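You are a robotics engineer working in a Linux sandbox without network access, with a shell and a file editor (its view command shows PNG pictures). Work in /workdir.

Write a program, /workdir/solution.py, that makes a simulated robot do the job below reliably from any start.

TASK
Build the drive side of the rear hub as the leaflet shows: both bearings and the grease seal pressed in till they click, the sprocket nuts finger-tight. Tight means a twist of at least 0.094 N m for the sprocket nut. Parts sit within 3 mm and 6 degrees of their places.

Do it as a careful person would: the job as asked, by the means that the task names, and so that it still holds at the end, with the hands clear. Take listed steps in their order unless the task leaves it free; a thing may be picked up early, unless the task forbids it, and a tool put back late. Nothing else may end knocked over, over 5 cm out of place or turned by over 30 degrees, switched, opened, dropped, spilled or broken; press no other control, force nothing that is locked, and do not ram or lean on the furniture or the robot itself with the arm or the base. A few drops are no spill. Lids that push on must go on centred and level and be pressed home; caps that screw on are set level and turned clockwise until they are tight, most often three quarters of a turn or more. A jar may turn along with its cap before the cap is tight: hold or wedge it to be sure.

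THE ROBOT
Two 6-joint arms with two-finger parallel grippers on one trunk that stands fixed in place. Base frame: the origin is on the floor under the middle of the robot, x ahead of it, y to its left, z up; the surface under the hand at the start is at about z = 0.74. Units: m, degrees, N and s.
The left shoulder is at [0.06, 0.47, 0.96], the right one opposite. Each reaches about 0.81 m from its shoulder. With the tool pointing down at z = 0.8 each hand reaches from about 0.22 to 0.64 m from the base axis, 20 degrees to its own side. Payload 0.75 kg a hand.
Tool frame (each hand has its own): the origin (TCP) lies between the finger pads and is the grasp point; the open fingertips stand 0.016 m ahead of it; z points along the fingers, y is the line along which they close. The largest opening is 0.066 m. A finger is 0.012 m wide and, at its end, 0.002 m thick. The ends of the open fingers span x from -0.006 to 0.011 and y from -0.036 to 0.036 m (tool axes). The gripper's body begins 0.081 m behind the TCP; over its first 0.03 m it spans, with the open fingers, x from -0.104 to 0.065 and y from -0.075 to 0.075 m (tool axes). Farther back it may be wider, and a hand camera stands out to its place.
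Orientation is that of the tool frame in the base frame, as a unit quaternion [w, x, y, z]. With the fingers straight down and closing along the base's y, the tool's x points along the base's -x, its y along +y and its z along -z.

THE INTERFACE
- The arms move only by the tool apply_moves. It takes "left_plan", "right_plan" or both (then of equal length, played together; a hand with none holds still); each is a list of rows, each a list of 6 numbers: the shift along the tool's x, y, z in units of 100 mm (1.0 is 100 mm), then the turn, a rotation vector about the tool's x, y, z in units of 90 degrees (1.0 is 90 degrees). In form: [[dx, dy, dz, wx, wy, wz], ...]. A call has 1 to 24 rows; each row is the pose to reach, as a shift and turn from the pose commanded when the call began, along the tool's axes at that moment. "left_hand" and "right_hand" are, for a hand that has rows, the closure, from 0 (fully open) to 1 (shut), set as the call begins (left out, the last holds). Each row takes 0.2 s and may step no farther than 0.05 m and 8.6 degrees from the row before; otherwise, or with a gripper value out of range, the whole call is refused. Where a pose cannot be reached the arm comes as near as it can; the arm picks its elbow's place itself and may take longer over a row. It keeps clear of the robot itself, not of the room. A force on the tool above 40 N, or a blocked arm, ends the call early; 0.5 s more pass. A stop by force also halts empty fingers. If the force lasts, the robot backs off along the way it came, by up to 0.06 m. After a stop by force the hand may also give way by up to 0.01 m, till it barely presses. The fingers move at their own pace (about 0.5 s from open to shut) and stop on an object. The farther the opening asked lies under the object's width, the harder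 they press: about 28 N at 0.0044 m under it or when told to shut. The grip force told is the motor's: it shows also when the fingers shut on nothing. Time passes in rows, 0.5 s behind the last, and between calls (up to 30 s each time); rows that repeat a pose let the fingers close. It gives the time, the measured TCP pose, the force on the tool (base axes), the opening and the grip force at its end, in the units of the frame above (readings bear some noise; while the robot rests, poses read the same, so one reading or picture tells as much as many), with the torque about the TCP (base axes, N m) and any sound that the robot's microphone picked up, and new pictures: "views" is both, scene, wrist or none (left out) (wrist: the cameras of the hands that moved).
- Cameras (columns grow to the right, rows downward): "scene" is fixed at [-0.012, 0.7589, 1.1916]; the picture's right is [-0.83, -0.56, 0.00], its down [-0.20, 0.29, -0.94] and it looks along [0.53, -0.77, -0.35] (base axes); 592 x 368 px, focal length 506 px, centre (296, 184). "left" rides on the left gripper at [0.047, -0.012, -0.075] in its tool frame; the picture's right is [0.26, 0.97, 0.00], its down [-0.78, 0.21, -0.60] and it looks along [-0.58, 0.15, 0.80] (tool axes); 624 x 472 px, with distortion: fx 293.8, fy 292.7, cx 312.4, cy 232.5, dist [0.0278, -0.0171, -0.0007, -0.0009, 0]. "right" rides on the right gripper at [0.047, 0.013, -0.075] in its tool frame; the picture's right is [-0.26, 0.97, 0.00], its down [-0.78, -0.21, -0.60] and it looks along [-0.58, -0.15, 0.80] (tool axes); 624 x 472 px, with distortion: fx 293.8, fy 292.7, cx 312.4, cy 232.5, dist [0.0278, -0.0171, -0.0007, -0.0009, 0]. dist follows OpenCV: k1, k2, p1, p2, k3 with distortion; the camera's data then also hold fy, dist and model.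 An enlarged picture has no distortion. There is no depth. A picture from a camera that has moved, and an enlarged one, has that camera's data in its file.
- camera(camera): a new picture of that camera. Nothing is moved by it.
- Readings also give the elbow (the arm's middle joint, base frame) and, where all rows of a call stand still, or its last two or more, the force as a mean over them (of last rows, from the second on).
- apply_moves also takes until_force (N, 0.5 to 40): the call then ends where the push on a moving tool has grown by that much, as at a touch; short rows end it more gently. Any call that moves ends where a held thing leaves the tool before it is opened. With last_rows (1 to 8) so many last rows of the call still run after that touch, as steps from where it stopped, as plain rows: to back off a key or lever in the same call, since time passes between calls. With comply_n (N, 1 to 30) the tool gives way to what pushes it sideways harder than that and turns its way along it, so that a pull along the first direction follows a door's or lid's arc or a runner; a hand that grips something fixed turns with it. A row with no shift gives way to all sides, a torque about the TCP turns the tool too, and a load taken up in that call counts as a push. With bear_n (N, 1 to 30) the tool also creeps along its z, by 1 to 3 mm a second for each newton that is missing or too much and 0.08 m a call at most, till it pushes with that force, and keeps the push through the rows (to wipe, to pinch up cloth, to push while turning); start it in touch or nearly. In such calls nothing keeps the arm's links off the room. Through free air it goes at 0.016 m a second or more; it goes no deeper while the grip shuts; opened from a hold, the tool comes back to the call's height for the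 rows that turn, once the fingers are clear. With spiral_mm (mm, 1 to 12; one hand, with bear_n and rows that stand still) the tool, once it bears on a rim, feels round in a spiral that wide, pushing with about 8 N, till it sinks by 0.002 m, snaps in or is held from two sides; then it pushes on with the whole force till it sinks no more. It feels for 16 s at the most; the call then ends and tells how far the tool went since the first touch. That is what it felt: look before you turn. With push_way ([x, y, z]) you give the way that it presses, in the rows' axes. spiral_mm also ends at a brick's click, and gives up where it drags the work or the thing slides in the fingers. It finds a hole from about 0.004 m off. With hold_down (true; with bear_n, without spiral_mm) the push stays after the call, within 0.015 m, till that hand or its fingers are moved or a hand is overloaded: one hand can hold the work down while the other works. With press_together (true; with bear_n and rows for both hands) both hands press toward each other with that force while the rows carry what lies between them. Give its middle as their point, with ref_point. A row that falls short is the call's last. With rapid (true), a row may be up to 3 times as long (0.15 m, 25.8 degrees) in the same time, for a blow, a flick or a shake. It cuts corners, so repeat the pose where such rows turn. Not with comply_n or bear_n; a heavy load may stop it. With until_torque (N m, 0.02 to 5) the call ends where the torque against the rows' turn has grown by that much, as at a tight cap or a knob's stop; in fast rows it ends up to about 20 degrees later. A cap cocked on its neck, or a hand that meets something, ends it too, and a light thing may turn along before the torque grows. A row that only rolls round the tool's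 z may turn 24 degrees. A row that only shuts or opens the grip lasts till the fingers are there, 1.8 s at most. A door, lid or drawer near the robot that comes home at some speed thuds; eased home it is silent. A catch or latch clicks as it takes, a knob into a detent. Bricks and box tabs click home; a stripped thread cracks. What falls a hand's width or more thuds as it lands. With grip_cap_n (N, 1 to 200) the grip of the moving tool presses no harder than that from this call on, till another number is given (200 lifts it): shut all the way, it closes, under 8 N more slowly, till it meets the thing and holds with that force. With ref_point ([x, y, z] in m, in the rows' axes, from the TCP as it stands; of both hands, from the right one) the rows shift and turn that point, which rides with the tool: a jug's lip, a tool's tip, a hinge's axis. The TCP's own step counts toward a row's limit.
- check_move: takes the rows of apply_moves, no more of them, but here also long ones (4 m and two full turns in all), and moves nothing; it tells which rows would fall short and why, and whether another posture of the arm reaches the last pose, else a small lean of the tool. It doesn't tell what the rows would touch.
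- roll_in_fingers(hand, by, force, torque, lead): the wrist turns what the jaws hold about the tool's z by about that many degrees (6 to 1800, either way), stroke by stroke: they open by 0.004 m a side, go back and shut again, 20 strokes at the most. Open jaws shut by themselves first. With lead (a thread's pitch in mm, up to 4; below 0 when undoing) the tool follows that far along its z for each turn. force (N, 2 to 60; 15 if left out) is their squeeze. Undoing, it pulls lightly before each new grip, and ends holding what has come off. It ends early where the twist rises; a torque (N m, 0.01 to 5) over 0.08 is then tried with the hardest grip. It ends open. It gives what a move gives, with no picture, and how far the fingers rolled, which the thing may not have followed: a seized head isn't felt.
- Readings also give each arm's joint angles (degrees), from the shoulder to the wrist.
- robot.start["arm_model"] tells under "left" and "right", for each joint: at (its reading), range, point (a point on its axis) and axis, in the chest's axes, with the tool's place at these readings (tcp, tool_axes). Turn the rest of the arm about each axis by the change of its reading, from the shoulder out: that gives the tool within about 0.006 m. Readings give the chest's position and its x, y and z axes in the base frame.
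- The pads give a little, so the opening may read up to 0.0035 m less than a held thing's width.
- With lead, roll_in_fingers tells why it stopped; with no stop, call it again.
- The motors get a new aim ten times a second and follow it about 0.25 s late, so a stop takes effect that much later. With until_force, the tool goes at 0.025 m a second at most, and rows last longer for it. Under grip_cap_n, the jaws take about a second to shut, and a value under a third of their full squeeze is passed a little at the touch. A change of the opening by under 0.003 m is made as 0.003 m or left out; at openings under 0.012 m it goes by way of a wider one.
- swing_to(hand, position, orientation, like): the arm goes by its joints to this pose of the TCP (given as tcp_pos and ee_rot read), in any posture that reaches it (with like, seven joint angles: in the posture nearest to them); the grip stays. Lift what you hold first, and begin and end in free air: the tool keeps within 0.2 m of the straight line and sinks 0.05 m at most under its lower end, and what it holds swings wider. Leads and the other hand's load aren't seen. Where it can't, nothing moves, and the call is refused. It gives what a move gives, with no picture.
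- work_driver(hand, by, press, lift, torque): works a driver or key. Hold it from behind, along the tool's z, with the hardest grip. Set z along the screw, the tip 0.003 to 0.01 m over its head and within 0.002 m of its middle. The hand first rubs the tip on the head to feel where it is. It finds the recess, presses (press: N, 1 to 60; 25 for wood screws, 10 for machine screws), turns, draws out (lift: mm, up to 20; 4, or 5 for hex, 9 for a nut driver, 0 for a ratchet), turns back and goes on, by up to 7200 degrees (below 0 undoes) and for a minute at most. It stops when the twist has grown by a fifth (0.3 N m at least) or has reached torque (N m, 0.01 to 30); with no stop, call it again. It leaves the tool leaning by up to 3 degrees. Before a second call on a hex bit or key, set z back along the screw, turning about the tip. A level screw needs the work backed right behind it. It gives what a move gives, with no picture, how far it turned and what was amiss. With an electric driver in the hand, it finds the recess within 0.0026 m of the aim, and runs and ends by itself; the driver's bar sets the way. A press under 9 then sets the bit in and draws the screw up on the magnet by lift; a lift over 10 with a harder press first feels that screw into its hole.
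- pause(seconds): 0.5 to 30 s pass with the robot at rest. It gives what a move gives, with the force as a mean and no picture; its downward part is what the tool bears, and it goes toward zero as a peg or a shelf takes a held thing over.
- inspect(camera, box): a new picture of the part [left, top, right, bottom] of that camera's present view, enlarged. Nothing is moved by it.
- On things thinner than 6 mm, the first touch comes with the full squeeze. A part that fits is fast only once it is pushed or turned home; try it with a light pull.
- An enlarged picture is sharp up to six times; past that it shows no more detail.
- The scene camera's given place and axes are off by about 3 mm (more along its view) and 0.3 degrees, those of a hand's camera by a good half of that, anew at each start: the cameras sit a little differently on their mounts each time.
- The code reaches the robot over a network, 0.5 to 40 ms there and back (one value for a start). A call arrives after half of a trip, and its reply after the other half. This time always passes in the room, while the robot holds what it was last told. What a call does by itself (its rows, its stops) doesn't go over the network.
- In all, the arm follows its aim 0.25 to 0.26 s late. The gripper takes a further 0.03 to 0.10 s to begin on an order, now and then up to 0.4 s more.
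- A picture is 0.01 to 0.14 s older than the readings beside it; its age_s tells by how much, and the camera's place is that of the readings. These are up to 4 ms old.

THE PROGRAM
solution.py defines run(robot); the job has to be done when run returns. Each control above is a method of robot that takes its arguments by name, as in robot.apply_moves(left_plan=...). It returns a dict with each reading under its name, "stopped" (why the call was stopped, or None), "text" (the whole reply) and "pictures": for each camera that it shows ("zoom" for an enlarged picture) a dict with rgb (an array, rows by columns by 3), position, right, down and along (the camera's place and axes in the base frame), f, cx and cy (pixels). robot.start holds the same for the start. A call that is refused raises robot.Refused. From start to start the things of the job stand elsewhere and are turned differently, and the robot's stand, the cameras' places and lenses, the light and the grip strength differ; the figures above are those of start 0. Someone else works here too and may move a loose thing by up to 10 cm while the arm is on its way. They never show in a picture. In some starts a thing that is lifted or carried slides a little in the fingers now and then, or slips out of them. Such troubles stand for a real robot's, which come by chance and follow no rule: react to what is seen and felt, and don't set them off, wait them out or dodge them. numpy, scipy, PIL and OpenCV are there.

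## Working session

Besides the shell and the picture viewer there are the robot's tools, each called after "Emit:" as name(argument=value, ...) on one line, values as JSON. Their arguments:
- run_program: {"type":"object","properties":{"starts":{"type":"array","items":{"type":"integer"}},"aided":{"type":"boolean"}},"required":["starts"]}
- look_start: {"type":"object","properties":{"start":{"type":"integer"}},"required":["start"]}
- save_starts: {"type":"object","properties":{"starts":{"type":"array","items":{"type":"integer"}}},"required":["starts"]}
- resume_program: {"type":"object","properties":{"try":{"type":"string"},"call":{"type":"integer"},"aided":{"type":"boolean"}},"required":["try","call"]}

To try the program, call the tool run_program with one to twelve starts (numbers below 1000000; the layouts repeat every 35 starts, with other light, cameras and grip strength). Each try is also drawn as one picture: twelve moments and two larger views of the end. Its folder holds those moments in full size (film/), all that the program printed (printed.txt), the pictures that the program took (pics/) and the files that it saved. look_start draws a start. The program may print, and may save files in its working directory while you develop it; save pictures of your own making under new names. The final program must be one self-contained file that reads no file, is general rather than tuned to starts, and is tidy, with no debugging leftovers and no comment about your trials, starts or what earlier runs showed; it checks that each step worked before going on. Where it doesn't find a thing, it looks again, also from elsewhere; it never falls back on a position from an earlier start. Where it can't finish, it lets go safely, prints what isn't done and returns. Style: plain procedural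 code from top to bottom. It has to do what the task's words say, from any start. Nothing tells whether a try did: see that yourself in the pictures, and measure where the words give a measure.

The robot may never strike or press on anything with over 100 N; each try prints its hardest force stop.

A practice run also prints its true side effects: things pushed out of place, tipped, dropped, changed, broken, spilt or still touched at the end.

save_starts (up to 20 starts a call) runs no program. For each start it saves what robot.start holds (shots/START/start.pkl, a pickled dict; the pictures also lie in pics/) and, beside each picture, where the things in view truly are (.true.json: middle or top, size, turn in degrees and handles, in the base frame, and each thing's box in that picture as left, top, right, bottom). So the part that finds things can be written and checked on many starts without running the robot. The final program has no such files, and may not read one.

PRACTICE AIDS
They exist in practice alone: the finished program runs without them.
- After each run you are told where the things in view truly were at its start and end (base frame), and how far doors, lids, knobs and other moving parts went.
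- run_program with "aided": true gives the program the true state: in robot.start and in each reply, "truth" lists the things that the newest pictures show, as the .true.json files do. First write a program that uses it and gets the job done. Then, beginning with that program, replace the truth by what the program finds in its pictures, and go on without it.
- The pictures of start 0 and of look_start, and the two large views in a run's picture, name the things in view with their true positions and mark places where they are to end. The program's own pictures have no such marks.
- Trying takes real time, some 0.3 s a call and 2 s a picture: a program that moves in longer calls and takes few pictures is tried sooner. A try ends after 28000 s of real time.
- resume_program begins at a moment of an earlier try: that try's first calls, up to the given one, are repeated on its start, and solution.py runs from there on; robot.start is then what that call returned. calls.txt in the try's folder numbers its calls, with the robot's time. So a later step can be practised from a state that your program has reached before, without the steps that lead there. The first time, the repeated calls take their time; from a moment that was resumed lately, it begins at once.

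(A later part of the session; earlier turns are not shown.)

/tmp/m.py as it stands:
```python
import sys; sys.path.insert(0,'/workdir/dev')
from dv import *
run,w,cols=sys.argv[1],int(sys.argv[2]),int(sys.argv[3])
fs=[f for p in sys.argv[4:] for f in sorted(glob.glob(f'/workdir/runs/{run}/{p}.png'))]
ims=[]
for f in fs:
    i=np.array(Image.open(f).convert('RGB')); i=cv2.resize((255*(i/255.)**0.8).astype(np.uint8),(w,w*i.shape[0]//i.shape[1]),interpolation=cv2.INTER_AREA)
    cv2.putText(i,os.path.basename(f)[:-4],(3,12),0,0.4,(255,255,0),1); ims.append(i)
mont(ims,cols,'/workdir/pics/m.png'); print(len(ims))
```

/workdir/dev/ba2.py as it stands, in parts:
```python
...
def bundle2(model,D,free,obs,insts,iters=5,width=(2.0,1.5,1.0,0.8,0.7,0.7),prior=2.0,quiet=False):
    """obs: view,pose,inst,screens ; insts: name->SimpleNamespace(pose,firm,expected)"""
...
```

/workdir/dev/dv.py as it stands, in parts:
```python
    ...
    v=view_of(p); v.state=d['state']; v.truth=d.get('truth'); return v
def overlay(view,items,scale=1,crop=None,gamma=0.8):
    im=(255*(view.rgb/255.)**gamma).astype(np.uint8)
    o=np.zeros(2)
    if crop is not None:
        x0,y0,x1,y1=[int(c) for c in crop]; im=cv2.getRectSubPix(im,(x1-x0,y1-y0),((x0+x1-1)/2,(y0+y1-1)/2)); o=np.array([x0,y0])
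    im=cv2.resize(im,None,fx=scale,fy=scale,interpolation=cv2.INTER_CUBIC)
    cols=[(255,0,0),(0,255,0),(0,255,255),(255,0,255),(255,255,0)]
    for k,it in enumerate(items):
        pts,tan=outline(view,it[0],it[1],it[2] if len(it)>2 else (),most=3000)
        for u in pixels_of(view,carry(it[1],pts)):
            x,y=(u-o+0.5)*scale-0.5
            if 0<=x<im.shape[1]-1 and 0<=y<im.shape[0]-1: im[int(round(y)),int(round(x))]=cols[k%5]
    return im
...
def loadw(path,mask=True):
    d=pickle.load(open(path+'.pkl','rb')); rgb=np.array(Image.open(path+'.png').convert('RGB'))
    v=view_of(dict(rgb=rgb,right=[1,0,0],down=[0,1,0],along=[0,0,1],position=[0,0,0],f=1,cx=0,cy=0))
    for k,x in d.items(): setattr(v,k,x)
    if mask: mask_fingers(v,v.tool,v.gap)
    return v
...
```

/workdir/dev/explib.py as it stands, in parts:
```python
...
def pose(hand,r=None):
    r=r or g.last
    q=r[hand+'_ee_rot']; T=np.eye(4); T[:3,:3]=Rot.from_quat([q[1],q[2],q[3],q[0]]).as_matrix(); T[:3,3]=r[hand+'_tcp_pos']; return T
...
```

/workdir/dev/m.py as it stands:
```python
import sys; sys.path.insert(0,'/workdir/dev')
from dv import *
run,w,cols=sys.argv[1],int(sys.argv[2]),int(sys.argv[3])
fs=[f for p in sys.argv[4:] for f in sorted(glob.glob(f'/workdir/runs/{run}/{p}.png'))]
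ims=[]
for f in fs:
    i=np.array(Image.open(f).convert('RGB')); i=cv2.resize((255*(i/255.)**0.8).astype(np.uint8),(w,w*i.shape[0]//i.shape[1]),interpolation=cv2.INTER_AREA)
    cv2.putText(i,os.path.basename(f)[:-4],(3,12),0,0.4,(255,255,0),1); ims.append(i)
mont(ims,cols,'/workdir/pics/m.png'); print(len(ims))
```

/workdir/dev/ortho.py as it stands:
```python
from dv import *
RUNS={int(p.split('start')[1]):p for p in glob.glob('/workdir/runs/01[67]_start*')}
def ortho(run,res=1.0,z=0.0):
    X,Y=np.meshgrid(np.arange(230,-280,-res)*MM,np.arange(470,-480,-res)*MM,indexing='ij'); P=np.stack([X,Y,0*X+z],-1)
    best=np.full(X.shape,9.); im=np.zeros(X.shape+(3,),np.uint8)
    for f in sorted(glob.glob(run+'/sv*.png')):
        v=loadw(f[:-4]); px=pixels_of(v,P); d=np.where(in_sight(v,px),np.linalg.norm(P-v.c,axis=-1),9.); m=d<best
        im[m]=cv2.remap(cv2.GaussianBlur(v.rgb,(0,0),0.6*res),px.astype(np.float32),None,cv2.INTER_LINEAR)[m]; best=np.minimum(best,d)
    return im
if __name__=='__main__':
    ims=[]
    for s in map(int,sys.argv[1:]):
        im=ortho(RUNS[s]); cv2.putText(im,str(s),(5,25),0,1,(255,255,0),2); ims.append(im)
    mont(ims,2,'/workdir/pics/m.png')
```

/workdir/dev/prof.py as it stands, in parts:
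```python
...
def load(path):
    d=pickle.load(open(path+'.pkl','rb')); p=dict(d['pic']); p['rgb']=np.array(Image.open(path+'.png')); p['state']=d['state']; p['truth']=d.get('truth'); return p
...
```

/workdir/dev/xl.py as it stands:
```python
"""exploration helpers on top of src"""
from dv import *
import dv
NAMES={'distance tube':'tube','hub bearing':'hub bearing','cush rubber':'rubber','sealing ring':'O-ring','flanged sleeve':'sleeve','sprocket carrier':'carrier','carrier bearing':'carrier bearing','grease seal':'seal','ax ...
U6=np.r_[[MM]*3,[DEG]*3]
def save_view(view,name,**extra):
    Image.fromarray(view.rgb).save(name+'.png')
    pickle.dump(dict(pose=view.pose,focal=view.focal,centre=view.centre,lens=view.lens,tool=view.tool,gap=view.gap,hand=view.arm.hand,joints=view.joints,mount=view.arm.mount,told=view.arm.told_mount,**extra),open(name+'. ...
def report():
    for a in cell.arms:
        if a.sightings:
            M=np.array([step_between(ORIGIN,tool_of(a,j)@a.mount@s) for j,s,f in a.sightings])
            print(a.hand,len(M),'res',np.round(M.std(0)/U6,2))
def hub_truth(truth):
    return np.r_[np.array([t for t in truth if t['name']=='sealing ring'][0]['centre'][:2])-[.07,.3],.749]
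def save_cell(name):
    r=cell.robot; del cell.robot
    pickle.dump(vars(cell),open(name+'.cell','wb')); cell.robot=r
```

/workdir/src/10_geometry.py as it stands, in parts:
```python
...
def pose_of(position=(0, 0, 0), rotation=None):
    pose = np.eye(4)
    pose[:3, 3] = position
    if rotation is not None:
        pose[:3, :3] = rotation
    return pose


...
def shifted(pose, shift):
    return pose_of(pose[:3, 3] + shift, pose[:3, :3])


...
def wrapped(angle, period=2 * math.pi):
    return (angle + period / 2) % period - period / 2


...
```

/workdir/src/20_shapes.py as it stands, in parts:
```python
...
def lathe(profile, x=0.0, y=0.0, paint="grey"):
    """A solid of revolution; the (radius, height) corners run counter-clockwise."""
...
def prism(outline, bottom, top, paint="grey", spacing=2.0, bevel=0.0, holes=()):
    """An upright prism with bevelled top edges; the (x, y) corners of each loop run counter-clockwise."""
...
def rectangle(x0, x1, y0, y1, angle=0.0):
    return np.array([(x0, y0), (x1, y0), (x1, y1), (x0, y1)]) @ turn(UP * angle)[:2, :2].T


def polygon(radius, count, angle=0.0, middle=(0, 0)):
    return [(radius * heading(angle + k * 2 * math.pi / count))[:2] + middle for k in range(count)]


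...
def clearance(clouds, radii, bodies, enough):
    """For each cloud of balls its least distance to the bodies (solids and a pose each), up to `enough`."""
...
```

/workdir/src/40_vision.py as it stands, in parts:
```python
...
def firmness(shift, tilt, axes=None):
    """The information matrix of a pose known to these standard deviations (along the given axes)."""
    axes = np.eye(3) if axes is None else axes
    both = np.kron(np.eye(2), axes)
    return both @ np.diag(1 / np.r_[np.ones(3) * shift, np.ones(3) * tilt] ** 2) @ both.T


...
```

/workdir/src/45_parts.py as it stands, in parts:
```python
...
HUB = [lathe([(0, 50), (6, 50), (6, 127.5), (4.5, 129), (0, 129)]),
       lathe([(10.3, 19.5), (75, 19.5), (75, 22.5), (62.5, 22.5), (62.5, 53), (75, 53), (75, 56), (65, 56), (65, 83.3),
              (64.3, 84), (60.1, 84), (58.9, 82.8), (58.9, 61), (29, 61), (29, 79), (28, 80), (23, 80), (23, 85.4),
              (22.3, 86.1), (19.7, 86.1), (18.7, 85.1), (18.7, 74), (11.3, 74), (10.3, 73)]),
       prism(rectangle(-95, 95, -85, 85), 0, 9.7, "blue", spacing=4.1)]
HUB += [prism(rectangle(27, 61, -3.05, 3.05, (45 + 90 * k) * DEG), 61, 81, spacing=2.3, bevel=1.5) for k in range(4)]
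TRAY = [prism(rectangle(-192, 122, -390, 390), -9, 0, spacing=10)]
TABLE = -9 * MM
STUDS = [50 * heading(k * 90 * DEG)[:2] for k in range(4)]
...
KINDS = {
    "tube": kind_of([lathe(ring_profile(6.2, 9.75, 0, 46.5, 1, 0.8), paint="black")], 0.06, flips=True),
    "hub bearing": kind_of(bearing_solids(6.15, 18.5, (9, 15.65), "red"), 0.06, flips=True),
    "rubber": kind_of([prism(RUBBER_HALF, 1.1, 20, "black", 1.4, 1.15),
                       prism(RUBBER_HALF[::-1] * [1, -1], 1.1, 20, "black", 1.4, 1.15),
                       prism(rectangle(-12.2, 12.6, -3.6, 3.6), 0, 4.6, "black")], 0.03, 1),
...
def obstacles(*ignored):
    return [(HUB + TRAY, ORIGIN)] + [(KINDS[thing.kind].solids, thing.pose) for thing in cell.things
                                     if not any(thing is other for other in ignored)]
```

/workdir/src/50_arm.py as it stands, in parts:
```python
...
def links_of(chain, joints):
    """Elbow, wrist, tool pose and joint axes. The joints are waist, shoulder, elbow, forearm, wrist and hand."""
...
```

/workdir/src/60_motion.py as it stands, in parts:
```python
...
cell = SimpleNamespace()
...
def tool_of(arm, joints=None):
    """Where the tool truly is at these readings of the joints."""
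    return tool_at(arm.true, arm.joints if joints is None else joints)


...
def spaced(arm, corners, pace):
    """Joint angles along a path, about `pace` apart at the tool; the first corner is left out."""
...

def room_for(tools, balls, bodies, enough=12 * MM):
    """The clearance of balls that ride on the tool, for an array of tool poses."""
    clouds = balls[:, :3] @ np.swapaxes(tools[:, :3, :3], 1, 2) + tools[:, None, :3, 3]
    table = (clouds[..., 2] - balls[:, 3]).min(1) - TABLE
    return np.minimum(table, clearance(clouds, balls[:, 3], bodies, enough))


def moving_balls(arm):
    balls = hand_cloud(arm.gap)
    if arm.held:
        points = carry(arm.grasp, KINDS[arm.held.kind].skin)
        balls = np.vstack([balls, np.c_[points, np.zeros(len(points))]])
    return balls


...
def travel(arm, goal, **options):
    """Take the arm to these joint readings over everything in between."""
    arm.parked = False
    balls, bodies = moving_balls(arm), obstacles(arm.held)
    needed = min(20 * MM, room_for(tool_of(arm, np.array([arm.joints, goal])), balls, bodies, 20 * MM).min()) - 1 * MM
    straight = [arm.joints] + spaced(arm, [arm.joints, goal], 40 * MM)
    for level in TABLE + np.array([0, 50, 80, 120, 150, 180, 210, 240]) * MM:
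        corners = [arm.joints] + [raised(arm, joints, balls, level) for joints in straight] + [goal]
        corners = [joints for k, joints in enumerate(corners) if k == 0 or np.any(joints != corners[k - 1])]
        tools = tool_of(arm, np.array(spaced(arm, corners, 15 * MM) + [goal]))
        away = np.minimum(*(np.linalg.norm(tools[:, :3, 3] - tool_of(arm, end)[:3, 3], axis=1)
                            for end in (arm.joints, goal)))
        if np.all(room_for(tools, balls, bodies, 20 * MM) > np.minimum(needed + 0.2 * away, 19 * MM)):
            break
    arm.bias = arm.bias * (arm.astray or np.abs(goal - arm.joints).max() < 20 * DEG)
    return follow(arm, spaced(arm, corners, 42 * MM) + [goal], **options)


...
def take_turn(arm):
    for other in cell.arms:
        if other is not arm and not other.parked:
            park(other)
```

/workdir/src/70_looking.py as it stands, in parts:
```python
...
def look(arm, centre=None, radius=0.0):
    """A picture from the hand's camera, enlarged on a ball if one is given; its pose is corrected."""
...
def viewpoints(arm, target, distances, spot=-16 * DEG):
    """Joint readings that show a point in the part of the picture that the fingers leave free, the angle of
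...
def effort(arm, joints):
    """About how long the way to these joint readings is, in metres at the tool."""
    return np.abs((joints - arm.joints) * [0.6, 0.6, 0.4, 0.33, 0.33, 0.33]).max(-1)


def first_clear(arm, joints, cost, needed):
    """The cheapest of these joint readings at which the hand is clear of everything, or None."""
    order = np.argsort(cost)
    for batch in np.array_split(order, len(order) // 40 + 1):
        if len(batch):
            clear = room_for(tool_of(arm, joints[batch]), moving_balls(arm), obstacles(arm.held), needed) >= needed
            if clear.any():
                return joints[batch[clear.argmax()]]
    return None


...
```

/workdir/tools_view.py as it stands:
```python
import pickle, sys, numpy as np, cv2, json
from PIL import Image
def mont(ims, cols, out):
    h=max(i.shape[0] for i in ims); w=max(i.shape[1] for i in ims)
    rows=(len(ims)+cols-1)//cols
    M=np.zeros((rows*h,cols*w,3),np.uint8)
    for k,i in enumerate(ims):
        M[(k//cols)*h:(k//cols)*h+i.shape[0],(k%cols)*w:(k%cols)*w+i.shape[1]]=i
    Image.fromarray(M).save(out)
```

View /workdir/pics/m.png

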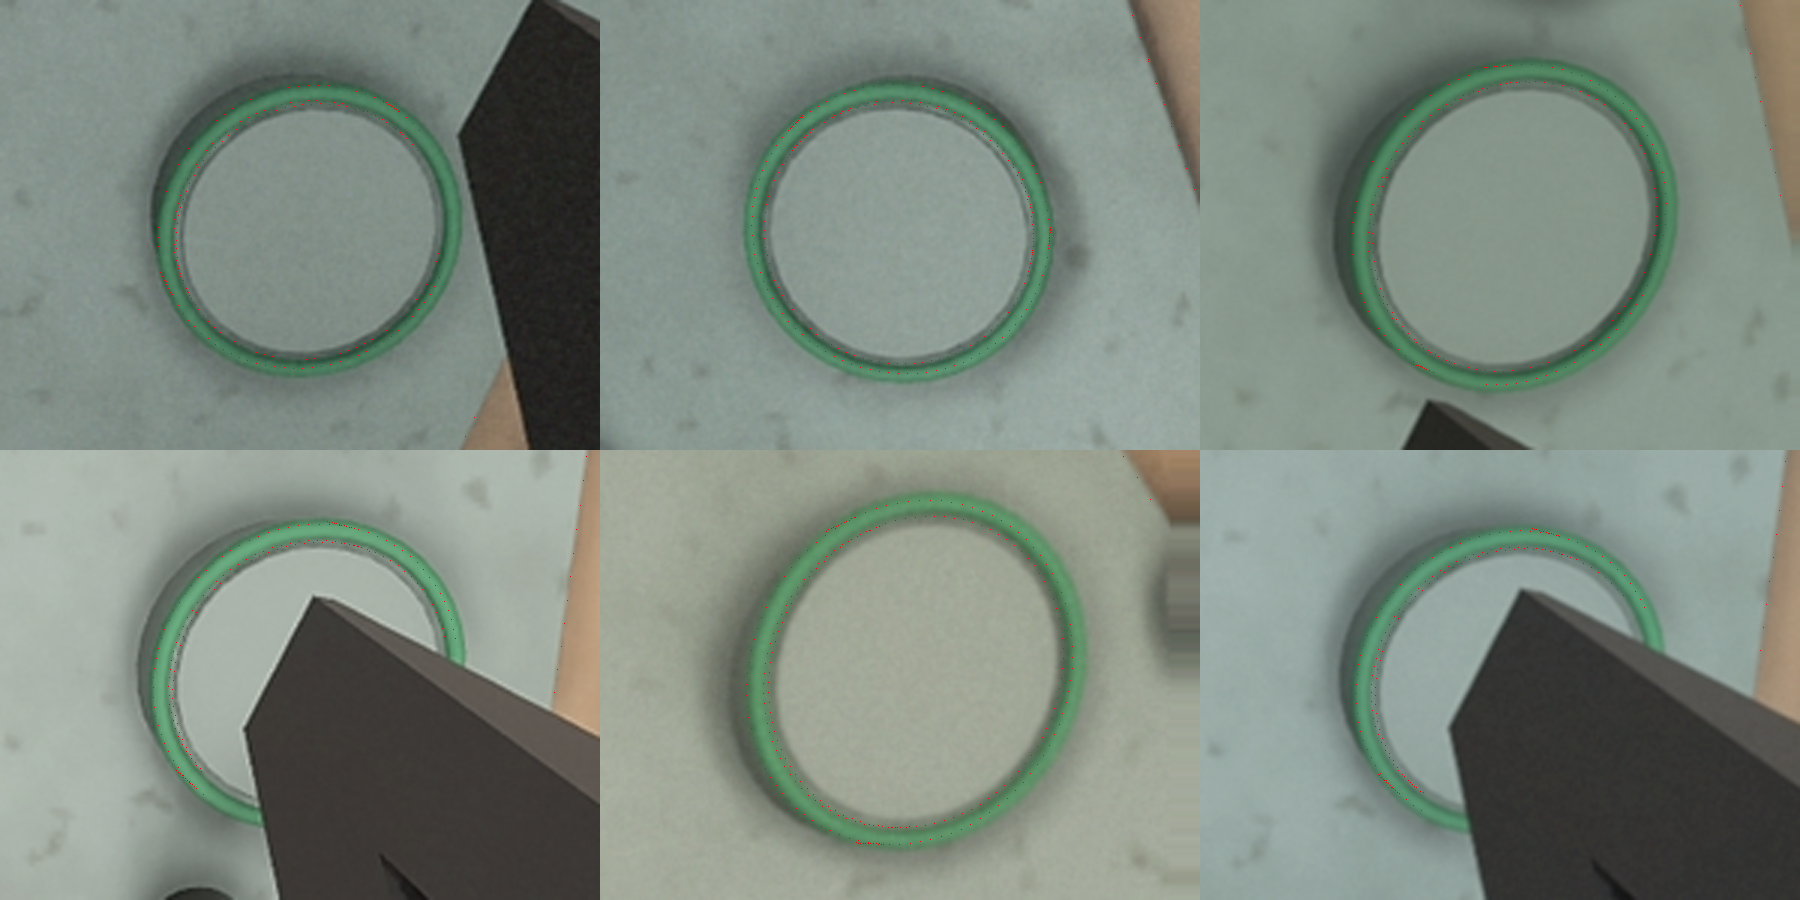

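```bash
cd /workdir; tail -3 runs/017_start1/calls.txt | cut -c1-200; cat >> dev/xl.py <<'E'
class Counting:
    def __init__(s,robot,n=0): s.r=robot; s.n=n; s.start=robot.start; s.Refused=robot.Refused; s.last=robot.start
    def __getattr__(s,k):
        f=getattr(s.r,k)
        def g(**a):
            s.n+=1; r=f(**a)
            if 'truth' in r: s.last=r
            return r
        return g
def restore(robot,path):
    vars(cell).update(pickle.load(open('/workdir/runs/'+path+'.cell','rb'))); cell.robot=robot
E
cat > solution.py <<'E'
import sys; sys.path.insert(0,'/workdir/dev')
from xl import *
def run(robot):
    restore(robot,'017_start1/cal'); L,R=cell.arms; n=0
    print(list(robot.start.keys()))
    def side(arm,c,r,az,sl=55):
        take_turn(arm)
        j,s,d=viewpoints(arm,c,[0.22,0.26,0.3]); cam=tool_of(arm,j)@arm.mount; a=np.arctan2(*(cam[:,:2,3]-c[:2]).T[::-1])
        g=first_clear(arm,j,3*np.abs(s-sl*DEG)+4*d+0.2*effort(arm,j)+np.abs(wrapped(a-az*DEG)),0.07)
        travel(arm,g); return look(arm,c,r)
    for arm,c,r,az in ((R,(-.107,-.27,.005),.09,180),(R,(-.107,-.27,.005),.09,-90),(R,(-.107,-.27,.005),.09,90),(R,(-.19,-.385,.005),.04,180),(R,(.12,-.385,.005),.04,180),(L,(-.19,.385,.005),.04,180),(L,(.07,.3,.01),.04,180),(L,(.07,.3,.01),.04,120)):
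        save_view(side(arm,np.array(c),r,az),f's{n}',c=np.array(c)); n+=1
E
```

```text
81 110.4 s apply_moves
82 110.4 s inspect
83 110.7 s inspect
```

Emit:
resume_program(try="017_start1", call=83, aided=true)

```text
start 1: the program ran to its end; ended at 149 s after 18 calls; force stops 0; side effects: none; picture: runs/018_start1/film.png
truly, at the start (base frame, m): distance tube middle [0.356, 0.171, 0.772], turned 154.0 degrees; sealing ring middle [0.55, 0.4, 0.765], turned -90.0 degrees; cush rubber middle [0.445, 0.25, 0.759], turned -90.0 degrees; cush rubber middle [0.489, 0.302, 0.759], turned -91.0 degrees; cush rubber middle [0.445, 0.374, 0.759], turned -90.0 degrees; cush rubber middle [0.445, 0.436, 0.759], turned -90.0 degrees; flanged sleeve middle [0.273, 0.319, 0.75], turned 25.0 degrees; sprocket carrier middle [0.525, -0.085, 0.769], turned -90.0 degrees; axle collar middle [0.377, 0.344, 0.759], turned -89.0 degrees; rear sprocket middle [0.373, -0.17, 0.762], turned -90.0 degrees; hub bearing middle [0.606, 0.307, 0.753], turned 154.0 degrees; carrier bearing middle [0.604, -0.254, 0.754], turned -46.0 degrees; grease seal middle [0.459, -0.22, 0.753], turned -76.0 degrees; sprocket nut middle [0.342, 0.466, 0.754], turned -159.0 degrees; sprocket nut middle [0.353, 0.005, 0.754], turned 11.0 degrees; sprocket nut middle [0.516, 0.235, 0.754], turned 123.0 degrees
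truly, at the end (base frame, m): distance tube middle [0.356, 0.171, 0.772], turned 154.0 degrees; sealing ring middle [0.55, 0.4, 0.765], turned -90.0 degrees; cush rubber middle [0.445, 0.25, 0.759], turned -90.0 degrees; cush rubber middle [0.489, 0.302, 0.759], turned -91.0 degrees; cush rubber middle [0.445, 0.374, 0.759], turned -90.0 degrees; cush rubber middle [0.445, 0.436, 0.759], turned -90.0 degrees; flanged sleeve middle [0.273, 0.319, 0.75], turned 25.0 degrees; sprocket carrier middle [0.525, -0.085, 0.769], turned -90.0 degrees; axle collar middle [0.377, 0.344, 0.759], turned -89.0 degrees; rear sprocket middle [0.373, -0.17, 0.762], turned -90.0 degrees; hub bearing middle [0.606, 0.307, 0.753], turned 154.0 degrees; carrier bearing middle [0.604, -0.254, 0.754], turned -46.0 degrees; grease seal middle [0.459, -0.22, 0.753], turned -76.0 degrees; sprocket nut middle [0.342, 0.466, 0.754], turned -159.0 degrees; sprocket nut middle [0.353, 0.005, 0.754], turned 11.0 degrees; sprocket nut middle [0.516, 0.235, 0.754], turned 123.0 degrees
['stopped', 'text', 'time_s', 'left_tcp_pos', 'left_ee_rot', 'left_wrist_force', 'left_wrist_torque', 'left_finger_gap', 'left_gripper_force', 'left_joint angles', 'left_elbow', 'right_tcp_pos', 'right_ee_rot', 'right_wrist_force', 'right_wrist_torque', 'right_finger_gap', 'right_gripper_force', 'right_joint angles', 'right_elbow', 'chest position', 'chest axes', '5.55 times; it has an f, cx and cy of its own', 'truth', 'pictures', 'arm_model']
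```

```bash
cd /workdir; python3 dev/m.py 018_start1 500 4 's?'; head -3 runs/018_start1/calls.txt; tail -2 runs/018_start1/calls.txt
```

```text
8
1 2.4 s apply_moves
2 3.1 s swing_to
3 6.9 s apply_moves
100 148.6 s apply_moves
101 148.7 s inspect
```

View /workdir/pics/m.png

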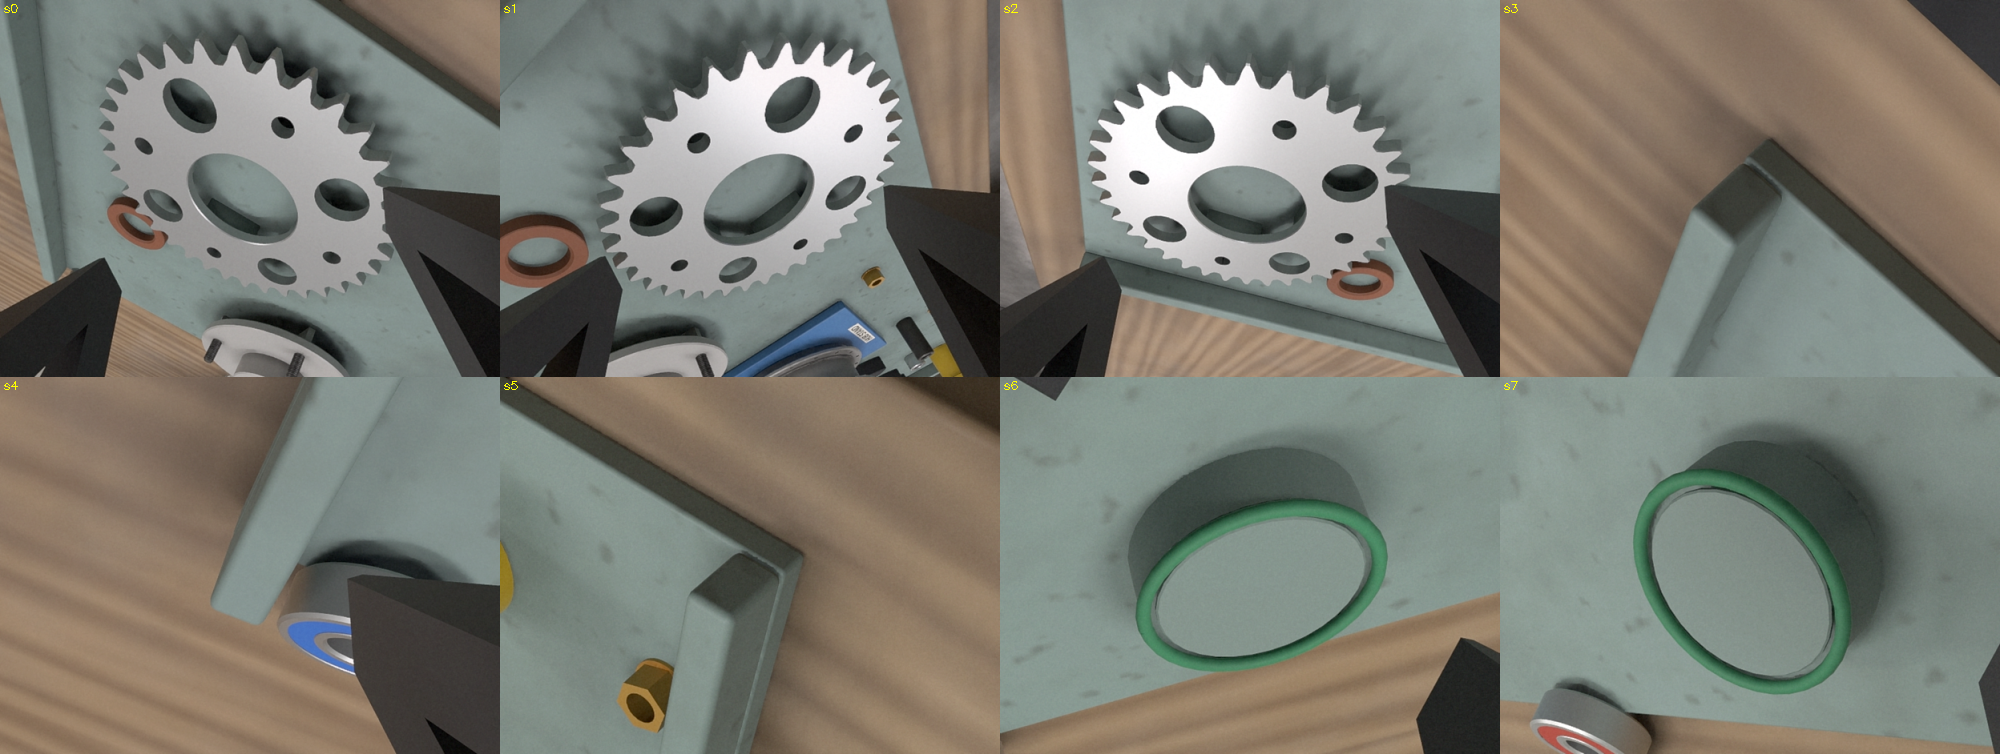

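```bash
cd /workdir/dev; cat > fit4.py <<'E'
from ba2 import *
import ba2
from ortho import RUNS
def model(D):
    return [prism(rectangle(D['x0'],D['x1'],-D['y'],D['y']),-9,0,spacing=2.1,bevel=D['b']),
            prism(rectangle(D['x0'],D['x1'],D['yi'],D['yo']),0,D['h'],spacing=2.1,bevel=D['b']),
            prism(rectangle(D['x0'],D['x1'],-D['yo'],-D['yi']),0,D['h'],spacing=2.1,bevel=D['b']),
            lathe([(0,0),(D['pr'],0),(D['pr'],D['ph']),(D['pi'],D['ph']),(D['pi'],D['pt']),(0,D['pt'])],70,300)]
D=dict(x0=-190,x1=120,y=390,yo=390,b=1,yi=378,h=16,pr=26.5,ph=14,pi=22.5,pt=16)
vs=[loadw(f'/workdir/runs/018_start1/s{k}') for k in range(8)]
ims=[]
for k in (3,4,5,6,7,2):
    v=vs[k]; S=model(D)+([] if k<6 else [])
    p=ORIGIN
    it=[(S,p)]
    if k>=6:
        f=fit([v],KINDS['O-ring'].solids,pose_of((.07,.3,.0142)),firmness(.003,.3*DEG),search=40); it=[(S,shifted(ORIGIN,f.pose[:3,3]-[.07,.3,.0142])),(KINDS['O-ring'].solids,f.pose)]; print(f.pose[:3,3],f.share)
    if k==2:
        f=fit([v],KINDS['sprocket'].solids,pose_of((-.107,-.27,.01)),firmness(.003,.3*DEG),search=20); print(f.pose[:3,3],f.share)
        it=[([prism(polygon(33,8,22.5*DEG),0,10)],shifted(f.pose,(0,0,-.01)),[(KINDS['sprocket'].solids,f.pose)]),(KINDS['sprocket'].solids,f.pose)]
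    im=overlay(v,it,scale=1)
    ims.append(im)
mont(ims,3,'/workdir/pics/m.png')
E
python3 - <<'E'
import re
s=open('/workdir/dev/dv.py').read()
s=s.replace("im[int(round(y)),int(round(x))]=cols[k%5]","im[int(round(y)):int(round(y))+dot,int(round(x)):int(round(x))+dot]=cols[k%5]").replace("gamma=0.8):\n    im=(255*(view","gamma=0.8,dot=2):\n    im=(255*(view")
open('/workdir/dev/dv.py','w').write(s)
E
python3 fit4.py
```

```text
[0.0707 0.3007 0.0152] 0.9833333333333333
[0.0707 0.2998 0.0155] 0.9875
[-0.108  -0.2708  0.0112] 0.9505703422053232
```

View /workdir/pics/m.png

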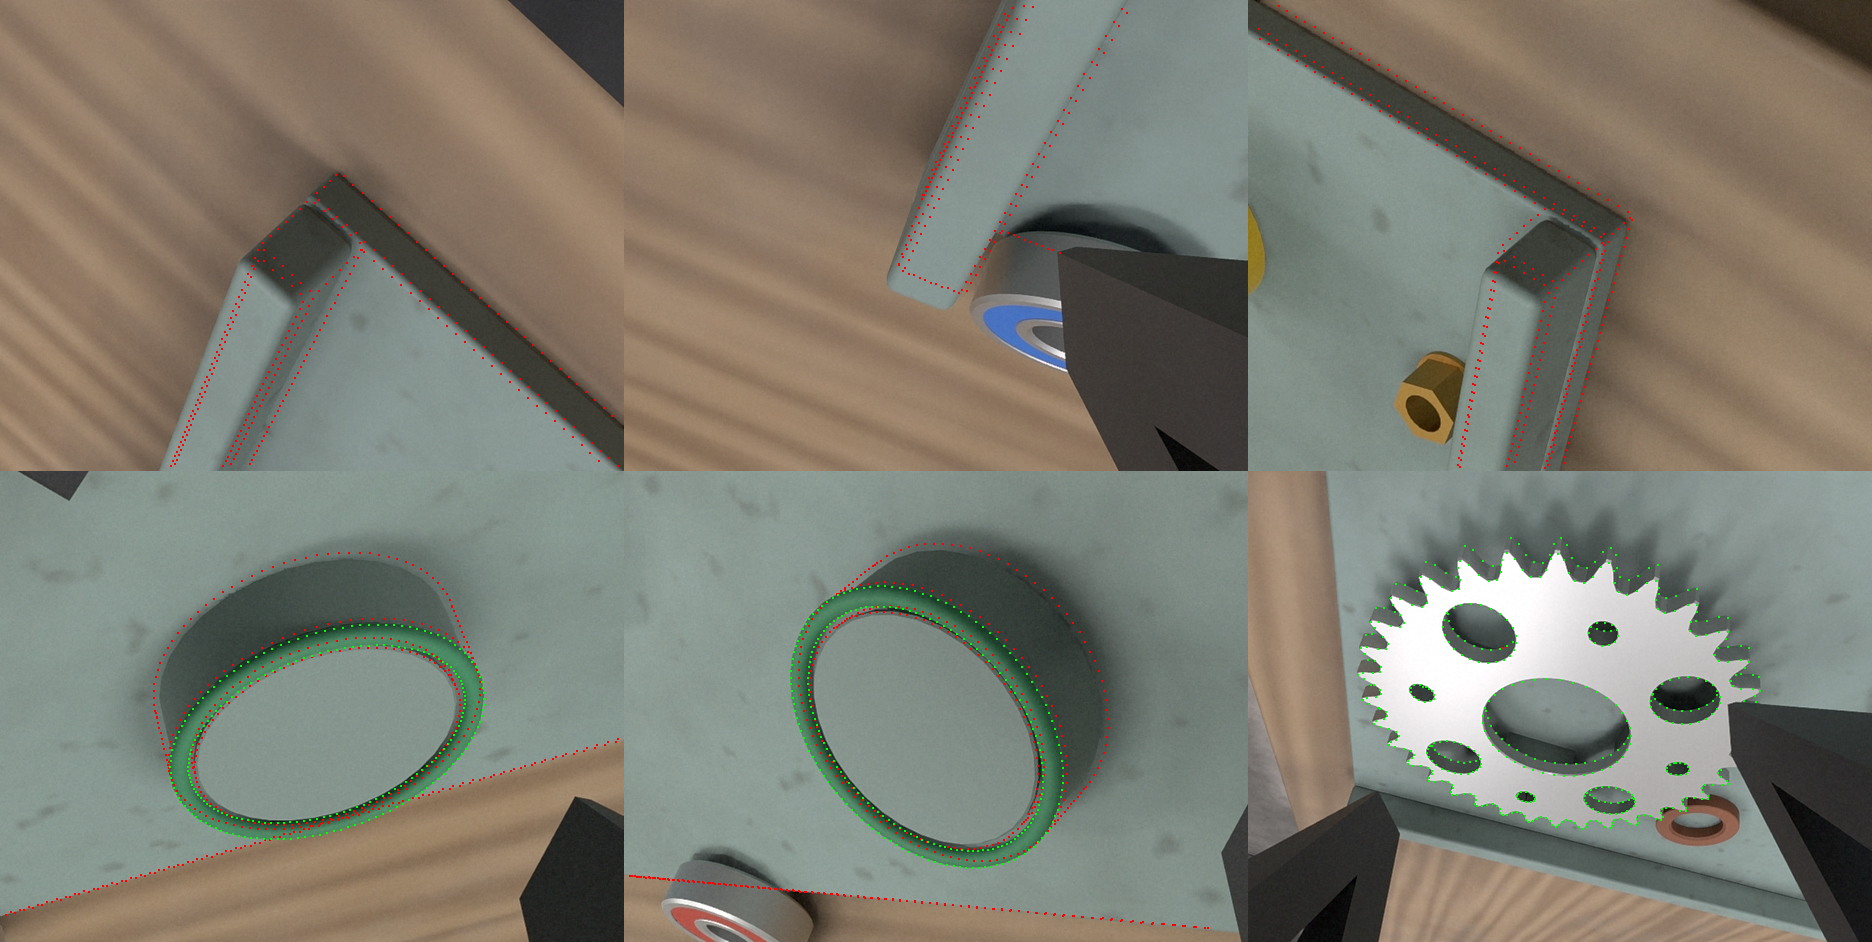

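```bash
cd /workdir/dev; cat > fit4.py <<'E'
from ba2 import *
import ba2
from ortho import RUNS
def model(D):
    return [prism(rectangle(D['x0'],D['x1'],-D['y'],D['y']),-9,0,spacing=3.1),
            prism(rectangle(D['x0'],D['x1'],D['yi'],D['y']),0,D['h'],spacing=3.1),
            prism(rectangle(D['x0'],D['x1'],-D['y'],-D['yi']),0,D['h'],spacing=3.1),
            lathe([(0,0),(D['pr'],0),(D['pr'],14.2),(D['pi'],14.2),(D['pi'],D['pt']),(0,D['pt'])],70,300)]
D=dict(x0=-189.7,x1=119.7,y=389.7,yi=378.3,h=19.6,pr=25.5,pi=22.5,pt=16)
obs=[]
for k in range(8): obs.append(SimpleNamespace(view=loadw(f'/workdir/runs/018_start1/s{k}'),pose=ORIGIN.copy(),inst=0))
for s in (0,1,3,4,5,9,12,13):
    for k in (0,1,2,3,5,6,8,9,11,12,13,14):
        obs.append(SimpleNamespace(view=loadw(f'{RUNS[s]}/sv{k:02d}'),pose=ORIGIN.copy(),inst=0))
for o in obs: o.pose=fit([o.view],model(D),ORIGIN,firmness(1.5*MM,0.25*DEG),search=o.view.focal[0]*0.015).pose
insts={0:SimpleNamespace(pose=ORIGIN.copy(),expected=ORIGIN.copy(),firm=firmness(1e-5,1e-5))}
ba2.WOB=firmness(1.5*MM,0.3*DEG)
D=bundle2(model,D,['x0','x1','y','yi','h','pr','pi','pt'],obs,insts,iters=4,width=(1.5,1,.8,.7),prior=0.3)
ims=[overlay(o.view,[(model(D),o.pose)]) for o in [obs[k] for k in (3,5,6,8,10,30)]]
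mont(ims,3,'/workdir/pics/m.png')
E
python3 fit4.py
```

```text
rms 0.38 x0=-189.93, x1=119.72, y=389.94, yi=378.47, h=18.71, pr=25.45, pi=22.48, pt=15.90
```

View /workdir/pics/m.png

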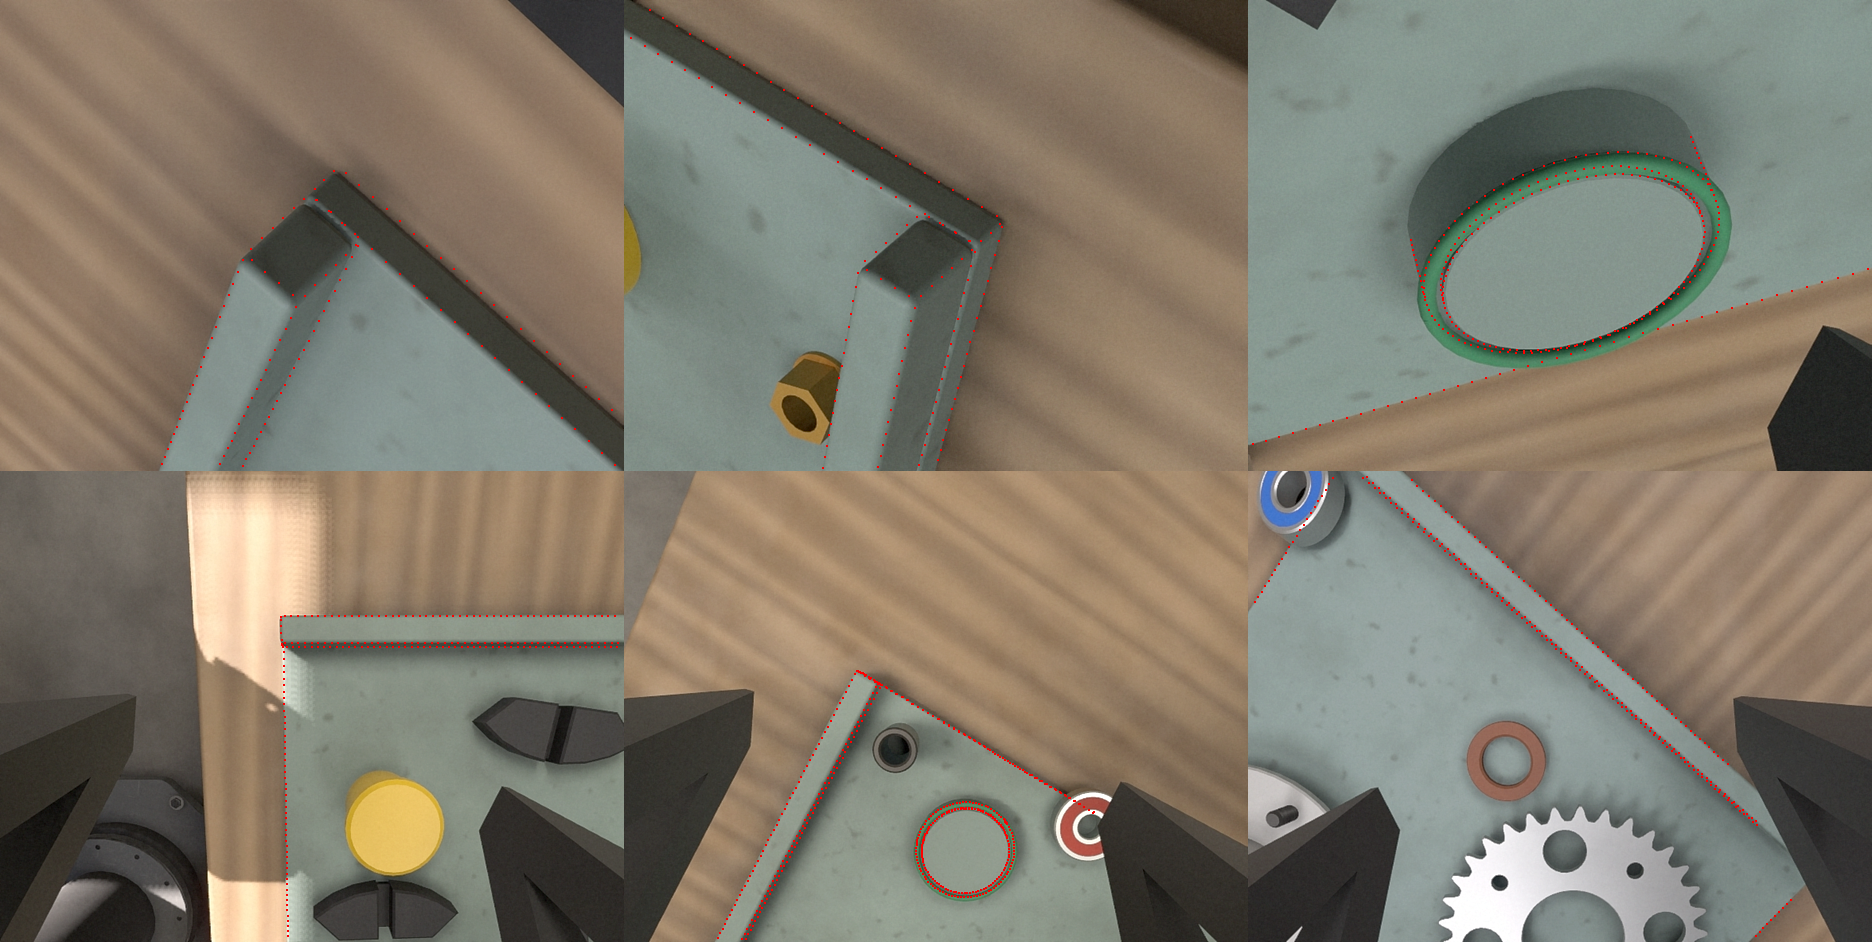

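```bash
cd /workdir; python3 - <<'E'
s=open('src/45_parts.py').read()
s=s.replace('''TRAY = [prism(rectangle(-192, 122, -390, 390), -9, 0, spacing=10)]
''','''SLAB = [prism(rectangle(-189.8, 119.8, -389.9, 389.9), -9, 0, spacing=3.1)]
TRAY = [prism(rectangle(-189.8, 119.8, y, y + 11.5), 0, 19.3, spacing=3.1) for y in (378.4, -389.9)]
TRAY += [lathe([(0, 0), (25.5, 0), (25.5, 14.2), (22.5, 14.2), (22.5, 16), (0, 16)], 70, 300)]
PROPS = [lathe([(31, 0), (48, 0), (48, 9.8), (31, 9.8)], -107, -270)]
''')
s=s.replace('''    return [(HUB + TRAY, ORIGIN)] + [(KINDS[thing.kind].solids, thing.pose) for thing in cell.things
                                     if not any(thing is other for other in ignored)]
''','''    return [(HUB + TRAY + PROPS, ORIGIN)] + [(KINDS[thing.kind].solids, thing.pose) for thing in cell.things
                                             if not any(thing is other for other in ignored)]


def floor_under(points, margin=0.0):
    """The height of the tray or the table under each point."""
    corners = SLAB[0].corners
    inside = (points[..., :2] > corners.min(0) - margin) & (points[..., :2] < corners.max(0) + margin)
    return np.where(inside.all(-1), 0.0, TABLE)
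''')
open('src/45_parts.py','w').write(s)

s=open('src/60_motion.py').read()
a=s.index('def room_for'); b=s.index('def moving_balls')
s=s[:a]+'''def room_for(arm, joints, balls, bodies, enough=12 * MM, floor=True):
    """The clearance of the forearm and of balls that ride on the tool, for an array of joint readings."""
    elbow, wrist, tools, _ = links_of(arm.true, joints)
    forearm = wrist[:, None] + np.array([0.15, 0.3, 0.45, 0.6])[:, None] * (elbow - wrist)[:, None]
    clouds = np.concatenate([balls[:, :3] @ np.swapaxes(tools[:, :3, :3], 1, 2) + tools[:, None, :3, 3], forearm], 1)
    radii = np.r_[balls[:, 3], [38 * MM] * 4]
    room = clearance(clouds, radii, bodies, enough)
    return np.minimum(room, (clouds[..., 2] - radii - floor_under(clouds, 1 * MM)).min(1)) if floor else room


'''+s[b:]
s=s.replace("room_for(tool_of(arm, np.array([arm.joints, goal])), balls, bodies, 20 * MM)","room_for(arm, np.array([arm.joints, goal]), balls, bodies, 20 * MM)")
s=s.replace('''        tools = tool_of(arm, np.array(spaced(arm, corners, 15 * MM) + [goal]))
        away = np.minimum(*(np.linalg.norm(tools[:, :3, 3] - tool_of(arm, end)[:3, 3], axis=1)
                            for end in (arm.joints, goal)))
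        if np.all(room_for(tools, balls, bodies, 20 * MM) >''','''        path = np.array(spaced(arm, corners, 15 * MM) + [goal])
        away = np.minimum(*(np.linalg.norm((tool_of(arm, path) - tool_of(arm, end))[:, :3, 3], axis=1)
                            for end in (arm.joints, goal)))
        if np.all(room_for(arm, path, balls, bodies, 20 * MM) >''')
open('src/60_motion.py','w').write(s)
s=open('src/70_looking.py').read()
s=s.replace("room_for(tool_of(arm, joints[batch]), moving_balls(arm)","room_for(arm, joints[batch], moving_balls(arm)")
open('src/70_looking.py','w').write(s)
E
python3 - <<'E'
import pickle
T,H=pickle.load(open('/workdir/runs/017_start1/truth.pkl','rb'))
print(T[0]); print(T[6]); print(T[10]); print(T[13]); print(T[2])
E
```

```text
{'name': 'distance tube', 'centre': [0.356, 0.171, 0.772], 'size': [0.02, 0.02, 0.047], 'yaw': 154.0, 'tilt': 0, 'foot_top_z': [0.749, 0.796]}
{'name': 'flanged sleeve', 'centre': [0.273, 0.319, 0.75], 'size': [0.023, 0.023, 0.014], 'yaw': 25.0, 'tilt': 106, 'foot_top_z': [0.735, 0.764]}
{'name': 'hub bearing', 'centre': [0.606, 0.307, 0.753], 'size': [0.037, 0.037, 0.012], 'yaw': 154.0, 'tilt': 24, 'foot_top_z': [0.737, 0.768]}
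{'name': 'sprocket nut', 'centre': [0.342, 0.466, 0.754], 'size': [0.013, 0.015, 0.01], 'yaw': -159.0, 'tilt': 0, 'foot_top_z': [0.749, 0.759]}
{'name': 'cush rubber', 'centre': [0.445, 0.25, 0.759], 'size': [0.028, 0.076, 0.02], 'yaw': -90.0, 'tilt': 0, 'foot_top_z': [0.749, 0.769]}
```

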